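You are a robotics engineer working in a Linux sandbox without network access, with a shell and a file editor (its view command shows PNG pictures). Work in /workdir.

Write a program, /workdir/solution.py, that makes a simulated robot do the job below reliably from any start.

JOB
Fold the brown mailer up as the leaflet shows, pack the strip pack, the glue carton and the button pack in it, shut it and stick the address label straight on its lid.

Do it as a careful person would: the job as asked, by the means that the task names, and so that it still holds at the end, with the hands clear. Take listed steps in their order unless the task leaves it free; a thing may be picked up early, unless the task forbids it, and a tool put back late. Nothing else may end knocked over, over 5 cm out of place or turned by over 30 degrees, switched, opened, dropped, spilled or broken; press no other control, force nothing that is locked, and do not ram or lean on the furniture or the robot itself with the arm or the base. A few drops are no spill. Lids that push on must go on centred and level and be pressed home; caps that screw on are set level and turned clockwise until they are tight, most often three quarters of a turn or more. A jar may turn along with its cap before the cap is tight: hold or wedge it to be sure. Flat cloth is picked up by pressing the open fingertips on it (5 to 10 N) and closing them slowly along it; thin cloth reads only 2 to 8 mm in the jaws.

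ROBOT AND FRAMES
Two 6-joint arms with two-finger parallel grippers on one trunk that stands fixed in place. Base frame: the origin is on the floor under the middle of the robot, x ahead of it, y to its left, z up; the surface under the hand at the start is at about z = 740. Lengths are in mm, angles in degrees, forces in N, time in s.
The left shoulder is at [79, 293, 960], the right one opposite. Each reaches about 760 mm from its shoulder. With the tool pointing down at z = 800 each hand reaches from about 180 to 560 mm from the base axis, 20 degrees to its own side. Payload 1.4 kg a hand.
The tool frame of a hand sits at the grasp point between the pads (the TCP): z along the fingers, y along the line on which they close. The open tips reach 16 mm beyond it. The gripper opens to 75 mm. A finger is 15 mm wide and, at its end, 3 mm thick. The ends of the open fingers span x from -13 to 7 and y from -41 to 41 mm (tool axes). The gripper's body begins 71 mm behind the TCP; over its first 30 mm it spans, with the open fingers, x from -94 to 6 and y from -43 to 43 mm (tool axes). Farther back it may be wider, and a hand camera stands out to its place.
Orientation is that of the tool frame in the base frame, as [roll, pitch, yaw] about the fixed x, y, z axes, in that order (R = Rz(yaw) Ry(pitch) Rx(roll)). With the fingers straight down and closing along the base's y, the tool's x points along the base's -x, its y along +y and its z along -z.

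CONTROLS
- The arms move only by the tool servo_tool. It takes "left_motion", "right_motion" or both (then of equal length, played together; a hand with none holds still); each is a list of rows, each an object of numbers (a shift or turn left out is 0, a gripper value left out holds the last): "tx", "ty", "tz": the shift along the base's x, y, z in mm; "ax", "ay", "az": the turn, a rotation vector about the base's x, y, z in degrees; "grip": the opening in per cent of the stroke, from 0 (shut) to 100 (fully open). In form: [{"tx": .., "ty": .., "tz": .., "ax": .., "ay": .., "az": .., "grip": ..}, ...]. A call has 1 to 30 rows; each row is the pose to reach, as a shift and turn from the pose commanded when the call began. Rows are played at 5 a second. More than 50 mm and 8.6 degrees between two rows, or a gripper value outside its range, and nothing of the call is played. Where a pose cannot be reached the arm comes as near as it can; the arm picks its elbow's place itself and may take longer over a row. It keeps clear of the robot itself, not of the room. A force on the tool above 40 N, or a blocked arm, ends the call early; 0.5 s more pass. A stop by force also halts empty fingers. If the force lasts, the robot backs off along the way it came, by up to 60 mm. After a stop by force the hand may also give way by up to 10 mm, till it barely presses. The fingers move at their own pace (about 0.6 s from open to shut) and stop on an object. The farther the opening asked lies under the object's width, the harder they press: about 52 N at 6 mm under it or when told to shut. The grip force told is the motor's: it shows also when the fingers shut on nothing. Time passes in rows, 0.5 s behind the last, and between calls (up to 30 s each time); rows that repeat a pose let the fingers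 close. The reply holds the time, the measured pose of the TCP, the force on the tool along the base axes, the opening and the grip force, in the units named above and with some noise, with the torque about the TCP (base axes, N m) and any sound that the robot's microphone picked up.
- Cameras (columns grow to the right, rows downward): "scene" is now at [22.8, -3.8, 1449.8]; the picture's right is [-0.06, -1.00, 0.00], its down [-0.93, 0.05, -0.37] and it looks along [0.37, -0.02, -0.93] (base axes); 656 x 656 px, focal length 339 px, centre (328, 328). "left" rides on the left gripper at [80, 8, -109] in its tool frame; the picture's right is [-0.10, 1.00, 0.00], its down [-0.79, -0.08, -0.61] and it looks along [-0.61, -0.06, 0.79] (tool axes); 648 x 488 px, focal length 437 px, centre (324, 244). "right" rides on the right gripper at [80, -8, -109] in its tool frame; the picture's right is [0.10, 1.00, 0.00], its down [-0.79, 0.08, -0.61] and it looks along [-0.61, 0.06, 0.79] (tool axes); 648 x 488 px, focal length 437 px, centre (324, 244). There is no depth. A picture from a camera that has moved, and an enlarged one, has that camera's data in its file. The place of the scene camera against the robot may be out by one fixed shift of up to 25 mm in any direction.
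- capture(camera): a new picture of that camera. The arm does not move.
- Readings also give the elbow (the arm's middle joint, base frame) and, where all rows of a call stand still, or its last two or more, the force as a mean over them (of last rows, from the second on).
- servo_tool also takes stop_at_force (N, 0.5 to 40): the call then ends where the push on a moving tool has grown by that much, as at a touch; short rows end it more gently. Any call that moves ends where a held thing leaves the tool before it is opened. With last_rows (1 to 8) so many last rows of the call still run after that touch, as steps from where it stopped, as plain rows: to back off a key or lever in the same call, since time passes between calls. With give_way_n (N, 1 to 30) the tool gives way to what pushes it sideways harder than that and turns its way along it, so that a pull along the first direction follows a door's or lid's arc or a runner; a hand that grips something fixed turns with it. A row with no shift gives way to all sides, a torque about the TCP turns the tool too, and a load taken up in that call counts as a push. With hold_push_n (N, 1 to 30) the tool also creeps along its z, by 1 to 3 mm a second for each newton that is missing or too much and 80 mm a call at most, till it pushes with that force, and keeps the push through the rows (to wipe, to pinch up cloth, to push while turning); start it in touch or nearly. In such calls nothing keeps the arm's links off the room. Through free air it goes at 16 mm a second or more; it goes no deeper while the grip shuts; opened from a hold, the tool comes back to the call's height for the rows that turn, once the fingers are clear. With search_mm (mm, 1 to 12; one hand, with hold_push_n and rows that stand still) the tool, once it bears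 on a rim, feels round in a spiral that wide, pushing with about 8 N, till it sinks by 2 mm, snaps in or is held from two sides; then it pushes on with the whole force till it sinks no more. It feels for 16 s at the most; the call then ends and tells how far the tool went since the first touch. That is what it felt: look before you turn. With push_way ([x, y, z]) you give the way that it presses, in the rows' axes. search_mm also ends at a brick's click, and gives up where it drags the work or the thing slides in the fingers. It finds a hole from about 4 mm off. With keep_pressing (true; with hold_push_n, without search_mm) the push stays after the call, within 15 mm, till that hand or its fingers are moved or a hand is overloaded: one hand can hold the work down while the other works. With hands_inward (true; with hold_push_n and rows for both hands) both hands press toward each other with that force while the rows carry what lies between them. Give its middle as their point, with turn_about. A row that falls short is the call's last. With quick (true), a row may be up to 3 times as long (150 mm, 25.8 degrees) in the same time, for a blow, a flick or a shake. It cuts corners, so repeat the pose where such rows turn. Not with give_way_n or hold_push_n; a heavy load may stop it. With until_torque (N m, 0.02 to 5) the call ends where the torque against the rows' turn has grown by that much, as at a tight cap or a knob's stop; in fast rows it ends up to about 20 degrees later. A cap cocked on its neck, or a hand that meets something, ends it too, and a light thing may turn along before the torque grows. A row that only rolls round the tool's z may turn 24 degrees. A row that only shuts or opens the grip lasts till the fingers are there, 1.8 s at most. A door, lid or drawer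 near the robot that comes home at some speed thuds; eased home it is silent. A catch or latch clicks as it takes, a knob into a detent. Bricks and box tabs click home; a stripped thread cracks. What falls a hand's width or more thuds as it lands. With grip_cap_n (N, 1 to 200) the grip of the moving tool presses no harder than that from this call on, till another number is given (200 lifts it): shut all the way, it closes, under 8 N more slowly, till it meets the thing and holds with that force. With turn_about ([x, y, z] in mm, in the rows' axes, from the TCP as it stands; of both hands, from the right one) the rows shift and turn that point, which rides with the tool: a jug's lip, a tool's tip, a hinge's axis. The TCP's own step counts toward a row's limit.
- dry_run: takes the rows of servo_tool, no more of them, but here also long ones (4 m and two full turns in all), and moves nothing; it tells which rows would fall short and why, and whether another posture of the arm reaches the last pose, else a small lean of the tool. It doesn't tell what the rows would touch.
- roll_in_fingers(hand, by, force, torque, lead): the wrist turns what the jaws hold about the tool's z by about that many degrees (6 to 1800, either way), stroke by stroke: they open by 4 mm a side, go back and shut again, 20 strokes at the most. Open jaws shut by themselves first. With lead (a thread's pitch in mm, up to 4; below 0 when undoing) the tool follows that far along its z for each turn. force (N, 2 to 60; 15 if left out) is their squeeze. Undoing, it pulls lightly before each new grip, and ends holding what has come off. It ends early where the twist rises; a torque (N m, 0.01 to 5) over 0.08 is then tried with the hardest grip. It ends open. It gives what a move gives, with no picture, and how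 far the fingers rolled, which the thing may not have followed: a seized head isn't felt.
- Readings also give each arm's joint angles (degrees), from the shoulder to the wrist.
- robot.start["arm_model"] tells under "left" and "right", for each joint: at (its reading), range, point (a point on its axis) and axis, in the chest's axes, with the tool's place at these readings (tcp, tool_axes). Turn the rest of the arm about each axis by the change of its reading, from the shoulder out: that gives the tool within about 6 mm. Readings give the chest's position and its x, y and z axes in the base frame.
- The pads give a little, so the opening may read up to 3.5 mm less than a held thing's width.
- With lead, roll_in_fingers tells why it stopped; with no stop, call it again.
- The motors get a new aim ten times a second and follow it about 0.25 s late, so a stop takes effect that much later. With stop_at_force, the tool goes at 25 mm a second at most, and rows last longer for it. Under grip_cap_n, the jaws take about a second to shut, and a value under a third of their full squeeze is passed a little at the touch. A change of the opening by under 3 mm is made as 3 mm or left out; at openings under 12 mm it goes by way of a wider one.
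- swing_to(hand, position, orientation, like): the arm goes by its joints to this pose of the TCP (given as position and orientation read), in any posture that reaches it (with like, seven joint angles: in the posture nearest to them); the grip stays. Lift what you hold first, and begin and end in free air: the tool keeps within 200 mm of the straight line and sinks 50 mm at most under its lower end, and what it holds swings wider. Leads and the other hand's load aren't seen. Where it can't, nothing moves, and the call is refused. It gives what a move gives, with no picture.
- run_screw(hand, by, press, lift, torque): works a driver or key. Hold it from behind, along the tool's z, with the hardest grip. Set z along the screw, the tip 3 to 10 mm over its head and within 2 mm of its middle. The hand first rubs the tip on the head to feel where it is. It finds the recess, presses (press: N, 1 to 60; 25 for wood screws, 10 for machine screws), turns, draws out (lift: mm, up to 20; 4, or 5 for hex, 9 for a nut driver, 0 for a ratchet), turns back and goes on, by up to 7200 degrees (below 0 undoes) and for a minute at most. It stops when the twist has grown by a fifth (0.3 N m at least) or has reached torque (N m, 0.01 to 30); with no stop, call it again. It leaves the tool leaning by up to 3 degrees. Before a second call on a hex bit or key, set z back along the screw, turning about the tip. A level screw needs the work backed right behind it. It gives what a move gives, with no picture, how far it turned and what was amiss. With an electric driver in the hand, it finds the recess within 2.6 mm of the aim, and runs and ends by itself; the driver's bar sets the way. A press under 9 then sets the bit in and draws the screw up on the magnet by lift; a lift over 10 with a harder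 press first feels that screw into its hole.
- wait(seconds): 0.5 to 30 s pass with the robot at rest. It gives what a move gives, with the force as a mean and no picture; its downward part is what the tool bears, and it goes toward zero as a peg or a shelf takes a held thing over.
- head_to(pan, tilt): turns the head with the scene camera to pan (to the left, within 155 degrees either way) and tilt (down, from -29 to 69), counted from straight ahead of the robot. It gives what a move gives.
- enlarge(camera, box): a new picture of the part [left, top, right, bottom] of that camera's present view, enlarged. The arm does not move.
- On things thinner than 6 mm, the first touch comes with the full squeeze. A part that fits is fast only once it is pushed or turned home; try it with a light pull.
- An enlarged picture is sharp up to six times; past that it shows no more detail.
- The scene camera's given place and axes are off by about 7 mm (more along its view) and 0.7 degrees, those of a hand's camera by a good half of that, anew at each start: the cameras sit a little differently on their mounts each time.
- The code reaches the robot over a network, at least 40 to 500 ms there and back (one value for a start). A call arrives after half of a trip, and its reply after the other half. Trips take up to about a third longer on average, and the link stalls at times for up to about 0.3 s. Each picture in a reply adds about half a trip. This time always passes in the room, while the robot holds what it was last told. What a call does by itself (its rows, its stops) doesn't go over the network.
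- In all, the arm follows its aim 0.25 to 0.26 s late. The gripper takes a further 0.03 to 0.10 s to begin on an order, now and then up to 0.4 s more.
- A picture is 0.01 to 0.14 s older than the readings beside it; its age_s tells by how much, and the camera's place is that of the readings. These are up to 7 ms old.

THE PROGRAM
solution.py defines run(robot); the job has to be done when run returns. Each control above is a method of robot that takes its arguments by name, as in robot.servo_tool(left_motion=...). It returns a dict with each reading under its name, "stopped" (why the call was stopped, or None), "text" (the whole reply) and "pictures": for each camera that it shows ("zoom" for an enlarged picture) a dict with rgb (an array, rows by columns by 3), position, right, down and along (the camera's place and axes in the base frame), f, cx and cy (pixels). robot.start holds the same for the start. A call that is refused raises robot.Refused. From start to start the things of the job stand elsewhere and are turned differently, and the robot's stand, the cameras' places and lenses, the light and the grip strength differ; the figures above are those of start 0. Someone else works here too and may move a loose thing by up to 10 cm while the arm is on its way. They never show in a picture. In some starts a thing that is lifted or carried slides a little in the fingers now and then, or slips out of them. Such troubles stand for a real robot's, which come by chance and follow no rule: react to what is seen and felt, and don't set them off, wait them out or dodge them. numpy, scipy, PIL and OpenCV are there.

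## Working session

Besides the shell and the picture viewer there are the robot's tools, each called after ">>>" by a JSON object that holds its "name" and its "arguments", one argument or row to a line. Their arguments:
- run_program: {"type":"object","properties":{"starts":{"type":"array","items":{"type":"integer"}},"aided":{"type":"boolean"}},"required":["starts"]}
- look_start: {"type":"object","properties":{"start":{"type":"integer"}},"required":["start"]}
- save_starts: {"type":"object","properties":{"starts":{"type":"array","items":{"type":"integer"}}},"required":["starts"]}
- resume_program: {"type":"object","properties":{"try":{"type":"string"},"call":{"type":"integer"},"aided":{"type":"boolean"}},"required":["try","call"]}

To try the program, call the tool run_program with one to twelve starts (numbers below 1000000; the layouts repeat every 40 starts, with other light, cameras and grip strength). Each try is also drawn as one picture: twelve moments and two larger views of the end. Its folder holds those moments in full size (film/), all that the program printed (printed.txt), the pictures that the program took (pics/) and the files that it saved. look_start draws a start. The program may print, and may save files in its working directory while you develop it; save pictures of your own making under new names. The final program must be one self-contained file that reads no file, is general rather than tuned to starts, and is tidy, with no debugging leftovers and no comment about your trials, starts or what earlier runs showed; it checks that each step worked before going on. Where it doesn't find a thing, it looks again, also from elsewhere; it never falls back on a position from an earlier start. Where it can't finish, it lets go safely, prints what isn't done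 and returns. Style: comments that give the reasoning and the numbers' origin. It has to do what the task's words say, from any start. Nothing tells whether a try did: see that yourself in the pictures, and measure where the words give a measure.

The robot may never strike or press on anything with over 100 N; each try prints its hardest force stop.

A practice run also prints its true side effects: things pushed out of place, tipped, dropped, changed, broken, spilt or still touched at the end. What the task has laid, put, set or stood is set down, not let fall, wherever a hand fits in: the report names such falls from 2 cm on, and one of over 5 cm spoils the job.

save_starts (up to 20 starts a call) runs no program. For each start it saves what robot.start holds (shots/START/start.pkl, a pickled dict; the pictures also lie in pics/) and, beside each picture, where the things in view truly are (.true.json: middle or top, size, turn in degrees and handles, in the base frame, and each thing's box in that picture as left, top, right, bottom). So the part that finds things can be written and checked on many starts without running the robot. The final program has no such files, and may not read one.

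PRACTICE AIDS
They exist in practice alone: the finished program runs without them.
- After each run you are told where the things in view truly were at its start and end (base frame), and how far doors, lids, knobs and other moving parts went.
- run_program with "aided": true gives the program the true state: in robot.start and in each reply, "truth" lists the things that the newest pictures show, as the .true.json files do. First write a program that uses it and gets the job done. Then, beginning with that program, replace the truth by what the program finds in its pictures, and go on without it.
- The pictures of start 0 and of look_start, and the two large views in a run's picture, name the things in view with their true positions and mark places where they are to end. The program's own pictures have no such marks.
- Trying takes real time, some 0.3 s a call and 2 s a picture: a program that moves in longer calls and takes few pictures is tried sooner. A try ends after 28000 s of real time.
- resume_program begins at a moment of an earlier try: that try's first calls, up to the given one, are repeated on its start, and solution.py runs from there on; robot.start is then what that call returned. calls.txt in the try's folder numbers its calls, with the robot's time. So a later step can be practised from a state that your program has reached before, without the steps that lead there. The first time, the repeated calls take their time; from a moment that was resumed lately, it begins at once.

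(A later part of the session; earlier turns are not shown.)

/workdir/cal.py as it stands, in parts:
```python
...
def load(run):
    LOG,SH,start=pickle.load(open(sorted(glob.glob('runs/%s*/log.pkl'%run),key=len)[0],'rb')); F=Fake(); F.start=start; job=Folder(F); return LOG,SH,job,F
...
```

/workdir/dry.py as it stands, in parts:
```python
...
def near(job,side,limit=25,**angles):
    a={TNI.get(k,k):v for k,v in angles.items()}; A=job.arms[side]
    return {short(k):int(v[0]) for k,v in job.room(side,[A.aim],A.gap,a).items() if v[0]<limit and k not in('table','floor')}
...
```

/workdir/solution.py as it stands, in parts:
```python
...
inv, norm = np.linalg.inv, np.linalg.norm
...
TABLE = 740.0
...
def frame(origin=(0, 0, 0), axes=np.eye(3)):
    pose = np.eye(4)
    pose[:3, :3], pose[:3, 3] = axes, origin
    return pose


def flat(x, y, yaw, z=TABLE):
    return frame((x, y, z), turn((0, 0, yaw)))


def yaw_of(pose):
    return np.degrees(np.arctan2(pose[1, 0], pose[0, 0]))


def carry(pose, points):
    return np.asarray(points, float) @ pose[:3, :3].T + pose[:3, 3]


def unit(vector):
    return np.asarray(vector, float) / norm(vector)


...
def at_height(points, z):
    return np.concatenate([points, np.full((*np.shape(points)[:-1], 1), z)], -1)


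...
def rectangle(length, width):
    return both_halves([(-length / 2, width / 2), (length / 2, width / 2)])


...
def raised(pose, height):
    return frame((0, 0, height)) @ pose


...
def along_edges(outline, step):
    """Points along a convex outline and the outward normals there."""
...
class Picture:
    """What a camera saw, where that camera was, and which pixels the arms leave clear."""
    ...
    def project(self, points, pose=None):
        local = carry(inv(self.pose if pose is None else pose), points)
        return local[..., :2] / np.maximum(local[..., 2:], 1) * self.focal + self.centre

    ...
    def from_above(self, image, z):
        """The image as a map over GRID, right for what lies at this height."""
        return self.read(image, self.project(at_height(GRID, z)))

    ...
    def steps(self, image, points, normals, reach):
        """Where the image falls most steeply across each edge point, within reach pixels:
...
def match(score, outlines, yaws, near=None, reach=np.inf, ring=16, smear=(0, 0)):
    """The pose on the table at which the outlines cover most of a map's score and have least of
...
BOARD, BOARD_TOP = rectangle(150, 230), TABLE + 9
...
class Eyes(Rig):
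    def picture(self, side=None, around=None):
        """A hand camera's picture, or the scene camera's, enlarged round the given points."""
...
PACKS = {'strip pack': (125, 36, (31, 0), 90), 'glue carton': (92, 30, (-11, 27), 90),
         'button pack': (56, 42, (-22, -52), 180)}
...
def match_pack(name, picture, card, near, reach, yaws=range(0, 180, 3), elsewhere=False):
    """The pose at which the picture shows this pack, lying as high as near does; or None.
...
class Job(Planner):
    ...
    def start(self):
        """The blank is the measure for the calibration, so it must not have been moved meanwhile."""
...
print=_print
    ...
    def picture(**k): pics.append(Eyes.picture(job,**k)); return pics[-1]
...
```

```bash
cd /workdir; cat > hr.py <<'E'
import pickle,sys,cv2,numpy as np
from solution import *
np.set_printoptions(precision=1,suppress=True,linewidth=200)
known={(78,'s'):23.5,(78,'g'):28.4,(78,'b'):12,(54,'s'):22.9,(54,'g'):17,(54,'b'):5.4,(58,'s'):-1.1,(58,'g'):4.7,(58,'b'):13,(61,'s'):3.8,(61,'g'):10,(61,'b'):14.4,(60,'g'):7.7,(60,'b'):5,(70,'g'):8.7,(70,'b'):8}
def colour(name, rgb):
    red, green, blue = np.moveaxis(rgb + 0.05, 2, 0)
    return {'strip pack': (blue > 1) & (blue > 1.22 * red) & (blue < 1.75 * red),
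            'glue carton': (blue > 1.75 * red) & (blue > 0.85),
            'button pack': (green > 1.3 * blue) & (red > 0.75)}[name].astype('f')
def fit(picture,image,outline,start,dof):
    pose=start
    points, normals = (at_height(part, 0) for part in along_edges(outline, 3))
    for reach in (14,8, 4):
        pixels, across, steep = picture.steps(image, carry(pose, points), normals @ pose[:3, :3].T, reach)
        mv=lambda c: start@flat(*c[:3],c[3]*dof)
        def misses(change):
            off = picture.project(carry(mv(change), points)) - pixels
            return np.r_[np.sum(off * across, 1)[steep > 0.15], change / 5]
        pose = mv(least_squares(misses, np.zeros(4), loss='cauchy').x)
    return pose
ims=[]
for s in (78,54,58,61,60,70):
    for i,p in enumerate(pickle.load(open(f'runs/107_start{s}/hand.pkl','rb'))):
        if not p['held']:
            rgb=cv2.imdecode(p['shot']['rgb'],1); pic=Picture(dict(p['shot'],rgb=rgb),1); pic.pose=p['pose']; pic.clear=cv2.imdecode(p['clear'],0)/np.float32(255)
            name=p['name']; near=p['hand']@frame((-22,0,95+16)); near=flat(near[0,3],near[1,3],0,BOARD_TOP); n0=near
            for r in (120,30): near=match_pack(name,pic,p['card'],near,r)
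            ray=unit((pic.pose-near)[:3,3]*[1,1,0]); out=rectangle(*PACKS[name][:2]); z=BOARD_TOP+16
            size = int(9 * pic.focal / norm(pic.pose[:3, 3] - near[:3, 3])) | 1
            im=cv2.GaussianBlur(cv2.morphologyEx(colour(name,pic.rgb/p['card']),cv2.MORPH_CLOSE,np.ones((size,size))),(0,0),1)
            sc=(2*pic.from_above(im,z)-1)*pic.from_above(pic.clear,z)
            a=raised(match(sc,[out],range(0,180,3),n0,120,8)[0],z-TABLE)
            b=fit(pic,im,out,a,0); c=fit(pic,im,out,a,1)
            t=[t for t in p['truth'] if t['name']==name][0]
            print(s,name[:5],'known',known.get((s,name[0])),np.array([(x-near)[:3,3]@ray for x in (a,b,c)]),'dz',round(c[2,3]-z,1),'yaw',np.array([(yaw_of(x)-t['yaw']+90)%180-90 for x in (near,a,b,c)]),'to truth',c[:2,3]-t['centre'][:2],b[:2,3]-t['centre'][:2])
E
python3 hr.py
```

```text
78 strip known 23.5 [ 8.9 11.  13.8] dz 1.1 yaw [0.  3.  0.5 0.6] to truth [-3.7  1.3] [-1.2 -0. ]
78 glue  known 28.4 [11.3 15.2 15.8] dz 0.3 yaw [0.  0.  0.3 0.3] to truth [-0.6 -0.2] [-0.2 -0.6]
78 butto known 12 [5.7 5.2 6. ] dz 0.5 yaw [0.  0.  0.8 0.7] to truth [-1.5  0. ] [-0.9 -0.6]
54 strip known 22.9 [ 8.9  8.2 10.9] dz 1.5 yaw [-1.   2.  -0.9 -0.9] to truth [ 22.2 -12.3] [ 24.7 -13.2]
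54 glue  known 17 [14.4 15.8 16.6] dz 0.5 yaw [-1.   2.  -0.2 -0.2] to truth [22.3 -9.6] [ 23.  -10.1]
54 butto known 5.4 [14.4 15.8 17.4] dz 1.7 yaw [-1.  -1.   0.   0.1] to truth [17.1 -7.5] [18.4 -8.5]
58 strip known -1.1 [ 0.  -0.8 -2.9] dz -2.9 yaw [ 2.  -1.  -0.1 -0.1] to truth [-8.9 -3.7] [-9.8 -1.9]
58 glue  known 4.7 [5.5 6.8 4. ] dz -2.1 yaw [ 2.  -1.  -0.2 -0.3] to truth [-10.2  -4.6] [-11.7  -2.3]
58 butto known 13 [ 7.5  7.5 -4.6] dz -5.0 yaw [-4.   8.  -0.   0.4] to truth [-10.7  -5.3] [-22.5  -8.4]
61 strip known 3.8 [ 0.  -0.7  0.5] dz 0.7 yaw [-1.  -1.  -0.3 -0.4] to truth [ 5.5 -2.1] [ 6.3 -3. ]
61 glue  known 10 [0.  2.  2.2] dz 0.2 yaw [ 2.   2.  -0.7 -0.7] to truth [ 5.7 -4.1] [ 5.8 -4.2]
61 butto known 14.4 [12.  14.  14.8] dz 0.8 yaw [-4.  -7.  -0.4 -0.4] to truth [ 5.2 -2.2] [ 5.2 -3. ]
60 strip known None [ 8.9  8.4 10.3] dz 1.3 yaw [-1.  -1.   0.2  0.1] to truth [-1.9  0.5] [-1.   2.2]
60 glue  known 7.7 [5.1 5.9 6.4] dz 0.4 yaw [-4.  -1.  -0.3 -0.3] to truth [-0.2  1.4] [-0.   1.8]
60 butto known 5 [5.4 5.2 3.6] dz -2.0 yaw [-4. -4. -0. -0.] to truth [0.3 2.4] [-0.4  0.9]
70 strip known None [ 5.6  6.3 10. ] dz 4.3 yaw [ 1.   1.  -0.6 -0.4] to truth [-8.5 -1.6] [-5.8  1. ]
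70 glue  known 8.7 [3.8 5.8 8.8] dz 2.6 yaw [ 1.   1.  -0.4 -0.5] to truth [-8.4  0.9] [-7.5  3.7]
70 butto known 8 [3.8 1.5 2.7] dz 1.0 yaw [-2.   1.  -0.1 -0.1] to truth [-9.6  0.6] [-9.2  1.8]
```

```bash
cd /workdir; cat src/c_rig.py
```

```text
# ---------------------------------------------------------------- moving both arms

TO_ROBOT, OUTWARD = (-1, 0, 0), (0, 1, 0)


def lean(sideways, forward=0):
    """Direction of a left hand's fingers that lean inward and away from the robot."""
    return np.array([sin(forward) * cos(sideways), -sin(sideways), -cos(forward) * cos(sideways)])


def tool(point, fingers, camera, offset=(2, 0, TIP)):
    """Tool pose with its point `offset` at `point`, given where fingers and camera side face."""
    z = unit(fingers)
    y = unit(np.cross(z, camera))
    axes = np.c_[np.cross(y, z), y, z]
    return frame(point - axes @ offset, axes)


def mirrored(side, pose):
    """Poses are written for the left hand; this gives the same for either."""
    flip = np.diag([1, side, 1, 1])
    return flip @ pose @ flip


def raised(pose, height):
    return frame((0, 0, height)) @ pose


def backed(pose, distance):
    return pose @ frame((0, 0, -distance))


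def between(ours, theirs):
    """The clearance between two arms' balls; the small ones at the fingertips are left out."""
    (a, ra), (b, rb) = ((centres[:, radii > 8], radii[radii > 8]) for centres, radii in (ours, theirs))
    squares = np.sum(a * a, 2)[..., None] + np.sum(b * b, 2)[:, None] - 2 * a @ b.transpose(0, 2, 1)
    return ((np.sqrt(np.abs(squares)) - rb).min(2) - ra).min(1)


def from_plate(centres, radii):
    """The plate that carries the arms reaches to x = 160, at z = 840 to 862; the hands must also
    keep 60 mm from the shoulders that stand on it."""
    x, y, z = np.moveaxis(centres, 2, 0)
    plate = np.hypot(np.maximum(x - 160, 0), np.maximum(np.abs(z - 851) - 11, 0)) - radii
    shoulder = norm([x - 60, np.abs(y) - 300, z - 960], axis=0) - 60 - radii
    return np.minimum(plate[:, :-5].min(1), shoulder[:, :-12].min(1))


def from_refusal(centres, radii):
    """The robot itself refuses commands that come near its plate, the camera most of all."""
    return from_plate(centres, radii + 18 * (radii == CAMERA)) - 18


def from_mailer(centres, radii, angles):
    return np.min([(slab_distance(pose, PANELS[name][3], CARD, centres) - radii).min(1)
                   for name, pose in panel_frames(np.eye(4), angles).items()], 0)


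class Rig:
    """The two arms, what is known to stand round them, and the ways to move them."""

    rolled = None   # the side wall that was rolled last
    locked = ()     # and those whose tabs have been heard to click home
    table_edge = 0
    holder = None   # (side, force) of a hand that presses the mailer on the table

    def __init__(self, robot):
        self.robot, self.reading = robot, robot.start
        self.arms = {side: Arm(side, robot.start) for side in (LEFT, RIGHT)}
        self.box = None         # the mailer's pose
        self.angles = {}        # and the angles of its creases
        self.obstacles = {}     # name: (map of the distance from it, height of its top)
        self.scene_error = np.eye(4)
        self.cards = {}         # camera: the card's colour in its pictures
        self.packs = {}         # name: pose

    def pose(self, side):
        """Where the tool is meant to stand."""
        return self.arms[side].true(self.arms[side].aim)[0][0]

    def actual(self, side):
        arm = self.arms[side]
        return arm.true(arm.joints(self.reading))[0][0]

    def gap(self, side):
        return self.reading[self.arms[side].name + '_finger_gap']

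    def expect(self, condition, trouble):
        if not condition:
            raise Failed(trouble)

    def play(self, sides, postures, gap=None, force=(0, 0, 0)):
        """Take one arm, or a pair, through these postures; gap and force may change by row."""
        if np.isscalar(sides):
            sides, postures = [sides], [postures]
        count = len(postures[0])
        forces = np.broadcast_to(force, (len(sides), count, 3))
        goals = [{side: (self.arms[side].order(q[k], push[k]), width)
                  for side, q, push in zip(sides, postures, forces)}
                 for k, width in enumerate(np.broadcast_to(gap, count))]
        if self.holder and self.holder[0] in sides:
            self.holder = None
        if self.holder:
            # The table's friction alone does not hold the card: the holder pushes back as well.
            side, down = self.holder
            for goal, push in zip(goals, forces[0]):
                goal[side] = (self.arms[side].order(self.arms[side].aim, (*-0.55 * push[:2], -down)), None)
        while goals:
            goals = self.send(goals)

    def send(self, goals, **options):
        """One call of servo_tool toward these goals, {side: (order, gap)}; returns those left."""
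        rows, reached, last = [], [], {side: self.arms[side].command for side in goals[0]}
        for k, goal in enumerate(goals[:30]):
            poses = {side: self.arms[side].pose_for(*order) for side, (order, _) in goal.items()}
            # servo_tool allows 30 rows of 50 mm and 8.6 degrees.
            parts = max(rows_needed(last[side], poses[side], 49, 8.4) for side in goal)
            rows += [{side: (blend(last[side], poses[side], (n + 1) / parts), gap)
                      for side, (_, gap) in goal.items()} for n in range(parts)]
            reached += [k] * (parts - 1) + [k + 1]
            last = poses
        del rows[30:]
        self.reading = self.robot.servo_tool(**{
            self.arms[side].name + '_motion': [self.arms[side].row(*row[side]) for row in rows]
            for side in last}, **options)
        if 'click' in self.reading['text'] and self.rolled not in (None, *self.locked):
            self.locked = (*self.locked, self.rolled)
        # A stop ends the call and relaxes both hands; a row that falls short only ends it.
        stop = self.reading['stopped'] or ''
        trouble = stop or ''.join(re.findall(r'.*short by.*', self.reading['text']))
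        row = min(int(re.search(r'row (\d+)', trouble)[1]), len(rows)) if 'row ' in trouble else len(rows)
        for side, (pose, gap) in rows[row - 1].items():
            self.arms[side].command = pose
            self.arms[side].gap = self.arms[side].gap if gap is None else gap
        shortfall = re.search(r'short by ([\d.]+) mm and ([\d.]+)', trouble)
        if not trouble or not stop and max(map(float, shortfall.groups())) < 4.5:
            for side in last:
                self.arms[side].adrift |= bool(trouble)
            return goals[reached[row - 1]:]
        # Card that slides between the jaws counts as a lost load. After that, or after a push that
        # was too much, both hands are sent on to where they were meant to be.
        harmless = 'left the tool' in stop or any(arm.overdone(trouble) for arm in self.arms.values())
        for side, arm in self.arms.items():
            arm.effort *= 0.85 if arm.overdone(trouble) else 1
            arm.adrift |= bool(stop) or side in last
            if stop:
                arm.command = arm.nominal(arm.joints(self.reading))[0][0]
            if not harmless:
                arm.relax(self.reading)
        if not harmless:
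            self.holder = None
            raise Failed('an arm was stopped on its way')
        holding = {side: (arm.ordered, None) for side, arm in self.arms.items()}
        return [{**holding, **goal} for goal in goals[min(reached[row - 1], len(goals) - 1):]]

    def follow(self, side, poses, gap=None, force=(0, 0, 0)):
        postures, miss = self.arms[side].solve(poses)
        if miss.max() > 12:
            raise Failed(f'the {self.arms[side].name} arm cannot reach its work')
        self.play(side, postures, gap, force)

    def line(self, side, goal, step=15, gap=None, force=(0, 0, 0)):
        """Straight to the goal, step mm a row."""
        start = self.pose(side)
        count = rows_needed(start, goal, step, 6)
        self.follow(side, [blend(start, goal, (k + 1) / count) for k in range(count)], gap, force)

    def stay(self, side, gap=None, force=(0, 0, 0), rows=2):
        self.play(side, [self.arms[side].aim] * rows, gap, force)

    def pause(self, seconds):
        self.reading = self.robot.wait(seconds=seconds)

    def settle(self, side):
        """The joints' friction varies: go on by what the tool still misses. Returns that shift."""
        miss = (self.pose(side) - self.actual(side)) @ (0, 0, TIP, 1)
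        if norm(miss) < 3.5:
            return np.eye(4)
        self.line(side, frame(miss[:3]) @ self.pose(side), 6)
        return frame(miss[:3])

    def bear_down(self, side, force):
        self.stay(side, force=(0, 0, -force))
        self.holder = side, force

    def squeeze(self, side, force, rows=4):
        """Shut the jaws with no more than this force, which also caps all later grips."""
        goals = [{side: (self.arms[side].ordered, 0)}] * rows
        while goals:
            goals = self.send(goals, grip_cap_n=force)

    def keep_clear(self, name, cells, top):
        self.obstacles[name] = (CELL * distance_transform_edt(~cells), top)

    def room(self, side, postures, gap):
        """The clearance of an arm in these postures from each thing round it."""
        balls, other = self.arms[side].balls(postures, gap), self.arms[-side]
        gaps = {'arm': between(balls, other.balls(other.aim, other.gap)), **self.surroundings(*balls),
                'table': (balls[0][..., 2] - balls[1]).min(1) - TABLE,
                'refusal': from_refusal(*self.arms[side].balls(postures, gap, as_read=True)) + 15}
        if self.box is not None:
            gaps['mailer'] = from_mailer(carry(inv(self.box), balls[0]), balls[1], self.angles)
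        return gaps

    def surroundings(self, centres, radii):
        gaps = {'plate': from_plate(centres, radii)}
        for name, (distances, top) in self.obstacles.items():
            gaps[name] = (np.hypot(on_map(distances, centres), np.maximum(centres[..., 2] - top, 0))
                          - radii).min(1)
        return gaps

    def parked(self, side):
        """Beside the mailer and high enough to pass over feeder, packs and side walls."""
        return mirrored(side, tool((330, 390, TABLE + 190), (sin(20), 0, -cos(20)), (-1, 0, 0)))

    def travel(self, side, goal, gap, leaving=False):
        """Through free air to the goal, by the route that keeps best clear of everything. A hand
        that is leaving its work may brush past the mailer if there is no other way."""
        arm, best = self.arms[side], (-np.inf, None)
        start, width = self.pose(side), max(gap, arm.gap)
        ways = [(0, 0, 0), (0, 0, 50), (0, 0, 110), (-50, 0, 80), (0, side * 70, 60),
                (-60, side * 110, 110)]
        poses = [frame(way) @ end for end in (start, goal) for way in ways]
        stops, miss = arm.solve(poses + [self.parked(side)])
        if miss[len(ways)] > 2:
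            raise Failed(f'the {arm.name} arm cannot reach its work')
        stops[0] = arm.aim
        routes = [[0, k, *via, k + len(ways), len(ways)] for via in ([], [-1]) for k in range(len(ways))]
        for route in routes:
            path = [arm.aim]
            for q in stops[route[1:]]:
                path += list(np.linspace(path[-1], q, int(np.ceil(np.abs(q - path[-1]).max() / 5)) + 1)[1:])
            clear = np.min(list(self.room(side, path, width).values()), 0)
            # The arm cuts corners, so 30 mm are asked for, but less near the route's ends.
            tips = arm.true(path)[0][:, :3, 3]
            wanted = np.minimum(30, np.minimum(clear[0] + norm(tips - tips[0], axis=1) / 4,
                                               clear[-1] + norm(tips - tips[-1], axis=1) / 4))
            score = (clear - wanted).min() - len(path) / 10
            if score > best[0]:
                best = (score, path, clear)
            if (clear - wanted).min() > -1:
                break
        if best[2].min() < min(0, best[2][0], best[2][-1]) - (20 if leaving else 1):
            raise Failed(f'the {arm.name} arm has no free way')
        self.play(side, best[1], gap)

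    def park(self, *sides):
        for side in sides:
            self.travel(side, self.parked(side), self.arms[side].gap, leaving=True)
            self.anchor(side)

    def anchor(self, side):
        """Rows count from the last command, which the start and any stop leave uncertain by some
        millimetres. swing_to, in free air, sets it anew."""
        arm = self.arms[side]
        if arm.adrift:
            angles = Rotation.from_matrix(arm.command[:3, :3]).as_euler('xyz', degrees=True)
            with suppress(self.robot.Refused):
                self.reading = self.robot.swing_to(hand=arm.name, position=arm.command[:3, 3].tolist(),
                                                   orientation=angles.tolist(), like=np.insert(arm.aim, 2, 0).tolist())
                arm.adrift = False
```

```bash
cd /workdir; cat src/k_job.py; grep -a "pack\b\|gripped\|lifted" runs/107_start70/tell.txt runs/107_start60/tell.txt | cut -c1-250 | head -24
```

```text
# ---------------------------------------------------------------- the job

TRIES = 5
Task = namedtuple('Task', 'what done creases ways')


class Job(Planner):

    def withdraw(self):
        """After a mishap: let go of the mailer, back away along the fingers and upward, and put a
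        pack back where it came from."""
        for side, arm in self.arms.items():
            if self.pose(side)[2, 3] < TABLE + 250 and rows_needed(self.pose(side), self.parked(side), 60, 30) > 1:
                with suppress(Failed):
                    self.stay(side, gap=None if len(arm.load) else max(self.gap(side), 24), rows=3)
                    self.play(side, arm.solve([raised(backed(self.pose(side), 10 * k), 8 * k) for k in range(1, 7)])[0])
        if self.holds_pack():
            with suppress(Failed):
                self.set_down(*self.taken)

    def review(self, creases):
        """Take the hands away and look at the mailer; failing that, from under arms that stand farther off."""
        try:
            self.park(*SIDES)
            self.look(*creases)
        except Failed as trouble:
            print('Looking at the mailer:', trouble); dev_trouble(self)
            self.withdraw()
            self.park(*SIDES)
            self.step_aside(*SIDES)
            self.look(*creases)
            self.park(*SIDES)

    def work(self, *tasks):
        """Do the first of these tasks that the scene camera does not show done, until all are."""
        tried = []
        while task := next((task for task in tasks if not task.done()), None):
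            self.expect(sum(way in task.ways for way in tried) < TRIES, f'{task.what} did not work')
            # The same way would fail in the same manner.
            options = [way for way in task.ways if way not in tried[-1:]] or task.ways
            tried.append(options[0])
            try:
                tried[-1] = self.bring(options); print('==',self.reading['t'],task.what,tried[-1].args[0],self.why)
                tried[-1](self)
            except Failed as trouble:
                print(f'{task.what}: {trouble}'); dev_trouble(self)
                self.withdraw()
            self.review(task.creases)

    def bend(self, name, least, step, *choices):
        return Task(f'Folding {name}', lambda: self.angles.get(name, 0) > least, [name], ways(step, *choices))

    def start(self):
        """The blank is the measure for the calibration, so it must not have been moved meanwhile."""
        for _ in range(3):
            try:
                fit = self.calibrate(self.survey()); print('   calibrated',self.reading['t'],np.percentile(np.abs(fit),[50,90,100]))
                measured = self.box
                self.look()
                self.expect(rows_needed(measured, self.box, 7, 2) == 1, 'the mailer was moved')
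                break
            except Failed as trouble:
                print('Calibrating:', trouble)
        else:
            raise Failed('the arms could not be calibrated')
        self.picture()
        self.map_obstacles()
        for name in PACKS:
            self.search_pack(name)

    def fold(self):
        fork = [(205, 10, -28)]
        self.work(self.bend('back', 6.5, Folder.crease_back, SIDES, (12, 19), (-5, 10)),
                  self.bend('front', 9, Folder.crease_front, SIDES, fork, (0, 25)),
                  self.bend('back', 33, Folder.raise_lid, SIDES, fork, [(5, 12), (20, 12)]))
        self.work(self.bend('back', 79, Folder.overfold_back, SIDES, [(186, 10, -24), (186, 10, -32)], [(24, 17)]))
        self.work(self.bend('front', 62, Folder.fold_front, SIDES, [(18, 75), (10, 75)], [72]))
        for s, wall in product(SIDES, ('back', 'front')):
            self.work(self.bend((wall + ' ear', s), 65, Folder.fold_ear, [s], [wall]))
        for s in SIDES:
            self.work(Task('Rolling a side wall', lambda: s in self.locked, [('outer', s), ('top', s), ('inner', s)],
                           ways(Folder.fold_side, [s], [(55, 42)], (8, 20))))

    def pack(self):
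        # These tilts and rolls keep the hand clear of the walls and the lid.
        for name, tilt, rolls in zip(PACKS, (-21, -9, 10), ((5, 24), (0, 30), (14, 24))):
            roll = np.clip(self.grasp(name)[3], *rolls)
            self.work(Task(f'Packing the {name}', partial(self.packed, name), [],
                           ways(Packer.put_in, [name], [tilt], [roll, 17])))

    def close(self):
        for s in SIDES:
            self.work(self.bend(('wing', s), 90, Folder.fold_wing, [s], FRONT_GRIPS, [22]))
        self.work(self.bend('tuck', 30, Folder.fold_tuck, SIDES, FRONT_GRIPS, (40, 55)))
        # The box is easier to move while it is open, so it is shut where it can be labelled too.
        shutting = (SIDES, (10, 28), [-10], (15, 25))
        with suppress(Failed):
            self.bring(ways(Packer.shut_and_label, [LEFT], *shutting[1:]))
        self.work(Task('Shutting the lid', lambda: self.angles['lid'] > 84 and self.angles['tuck'] > 75, ['lid', 'tuck'],
                       ways(Folder.shut, *shutting)))
        self.angles.update(lid=90, tuck=88)

    def labelled(self):
        """Whether the label is seen on the lid; notes where."""
        lid = carry(self.box, at_height(rectangle(220, 300), LID_TOP))
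        seen = self.spot_label(self.picture(around=lid), TABLE + LID_TOP, self.box, 90)
        if seen is not None:
            self.stuck = inv(self.box) @ seen; print('label',self.stuck[:2,3],yaw_of(self.stuck))
        return seen is not None

    def stick_label(self):
        self.work(Task('Laying the label on', self.labelled, [], ways(Packer.lay_label)))
        self.work(Task('Pressing the label on', lambda: self.pressed, [], ways(Packer.press_label, SIDES, (20, 35))))
        self.expect(self.labelled(), 'the label has not stayed on the lid')

    def give_up(self):
        """Set a pack down, and leave the hands clear of everything."""
        for step in (self.withdraw, partial(self.park, LEFT), partial(self.park, RIGHT)):
            with suppress(Failed, self.robot.Refused):
                step()


def run(robot):
    job = Job(robot)
    stages = {'finding the things': job.start, 'folding the mailer up': job.fold, 'packing it': job.pack,
              'shutting it': job.close, 'sticking the label on': job.stick_label}
    for done, stage in enumerate(stages.values()):
        try:
            stage()
        except (Failed, robot.Refused) as trouble:
            job.give_up()
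            print(f'Stopped: {trouble}. Not done: {", ".join(list(stages)[done:])}.')
            return
    print('The mailer is folded, packed, shut and labelled.')
runs/107_start70/tell.txt:   grasp strip pack [660. 316. 749.] 180.0 18 25
runs/107_start70/tell.txt:    strip pack ([662.0, 310.0, 757.0], [125.0, 36.0, 16.0], -103.0, 0, [749.0, 765.0])
runs/107_start70/tell.txt:186 over pack [ 0.6 -0.6  5.8] box[302.  -16.9 -16.6   0. ]
runs/107_start70/tell.txt:189 at pack [ 8.9  2.9 34.8]
runs/107_start70/tell.txt:193 gripped 0.0 [12.7  5.4 24.2]
runs/107_start70/tell.txt:strip pack the strip pack is not between the fingers
runs/107_start70/tell.txt:220 over pack [0.1 4.1 4.5]
runs/107_start70/tell.txt:224 at pack [-0.2  0.9 13.3]
runs/107_start70/tell.txt:227 gripped 30.0 [-1.   1.1 12.1]
runs/107_start70/tell.txt:229 lifted 29.6 36N [ -6.2  -0.8 -13.2]
runs/107_start70/tell.txt:   grasp button pack [508. 348. 749.] 180.0 0 20
runs/107_start70/tell.txt:    button pack ([516.0, 345.0, 757.0], [56.0, 42.0, 16.0], -103.0, 0, [749.0, 765.0])
runs/107_start70/tell.txt:268 over pack [-1.9  2.1  1.1]
runs/107_start70/tell.txt:270 at pack [-0.5  2.7  7.5]
runs/107_start70/tell.txt:273 gripped 40.4 [-0.6  1.9  6.4]
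runs/107_start70/tell.txt:275 lifted 40.4 34N [-5.3  0.9 -8.7]
runs/107_start70/tell.txt:   load button pack [12. -4.]
runs/107_start70/tell.txt:button pack miss [ 4.  -3.3] 178.0
runs/107_start60/tell.txt:   grasp strip pack [668. 424. 749.] 180.0 18 30
runs/107_start60/tell.txt:    strip pack ([666.0, 414.0, 757.0], [125.0, 36.0, 16.0], -104.0, 0, [749.0, 765.0])
runs/107_start60/tell.txt:191 over pack [-0.3  1.8  3.5] box[341.2  56.1  31.6   0. ]
runs/107_start60/tell.txt:193 at pack [ 2.7 -0.6 13.2]
runs/107_start60/tell.txt:196 gripped 36.5 [ 3.6 -1.3  9.1]
runs/107_start60/tell.txt:198 lifted 36.0 37N [ -5.4   2.6 -18.4]
```

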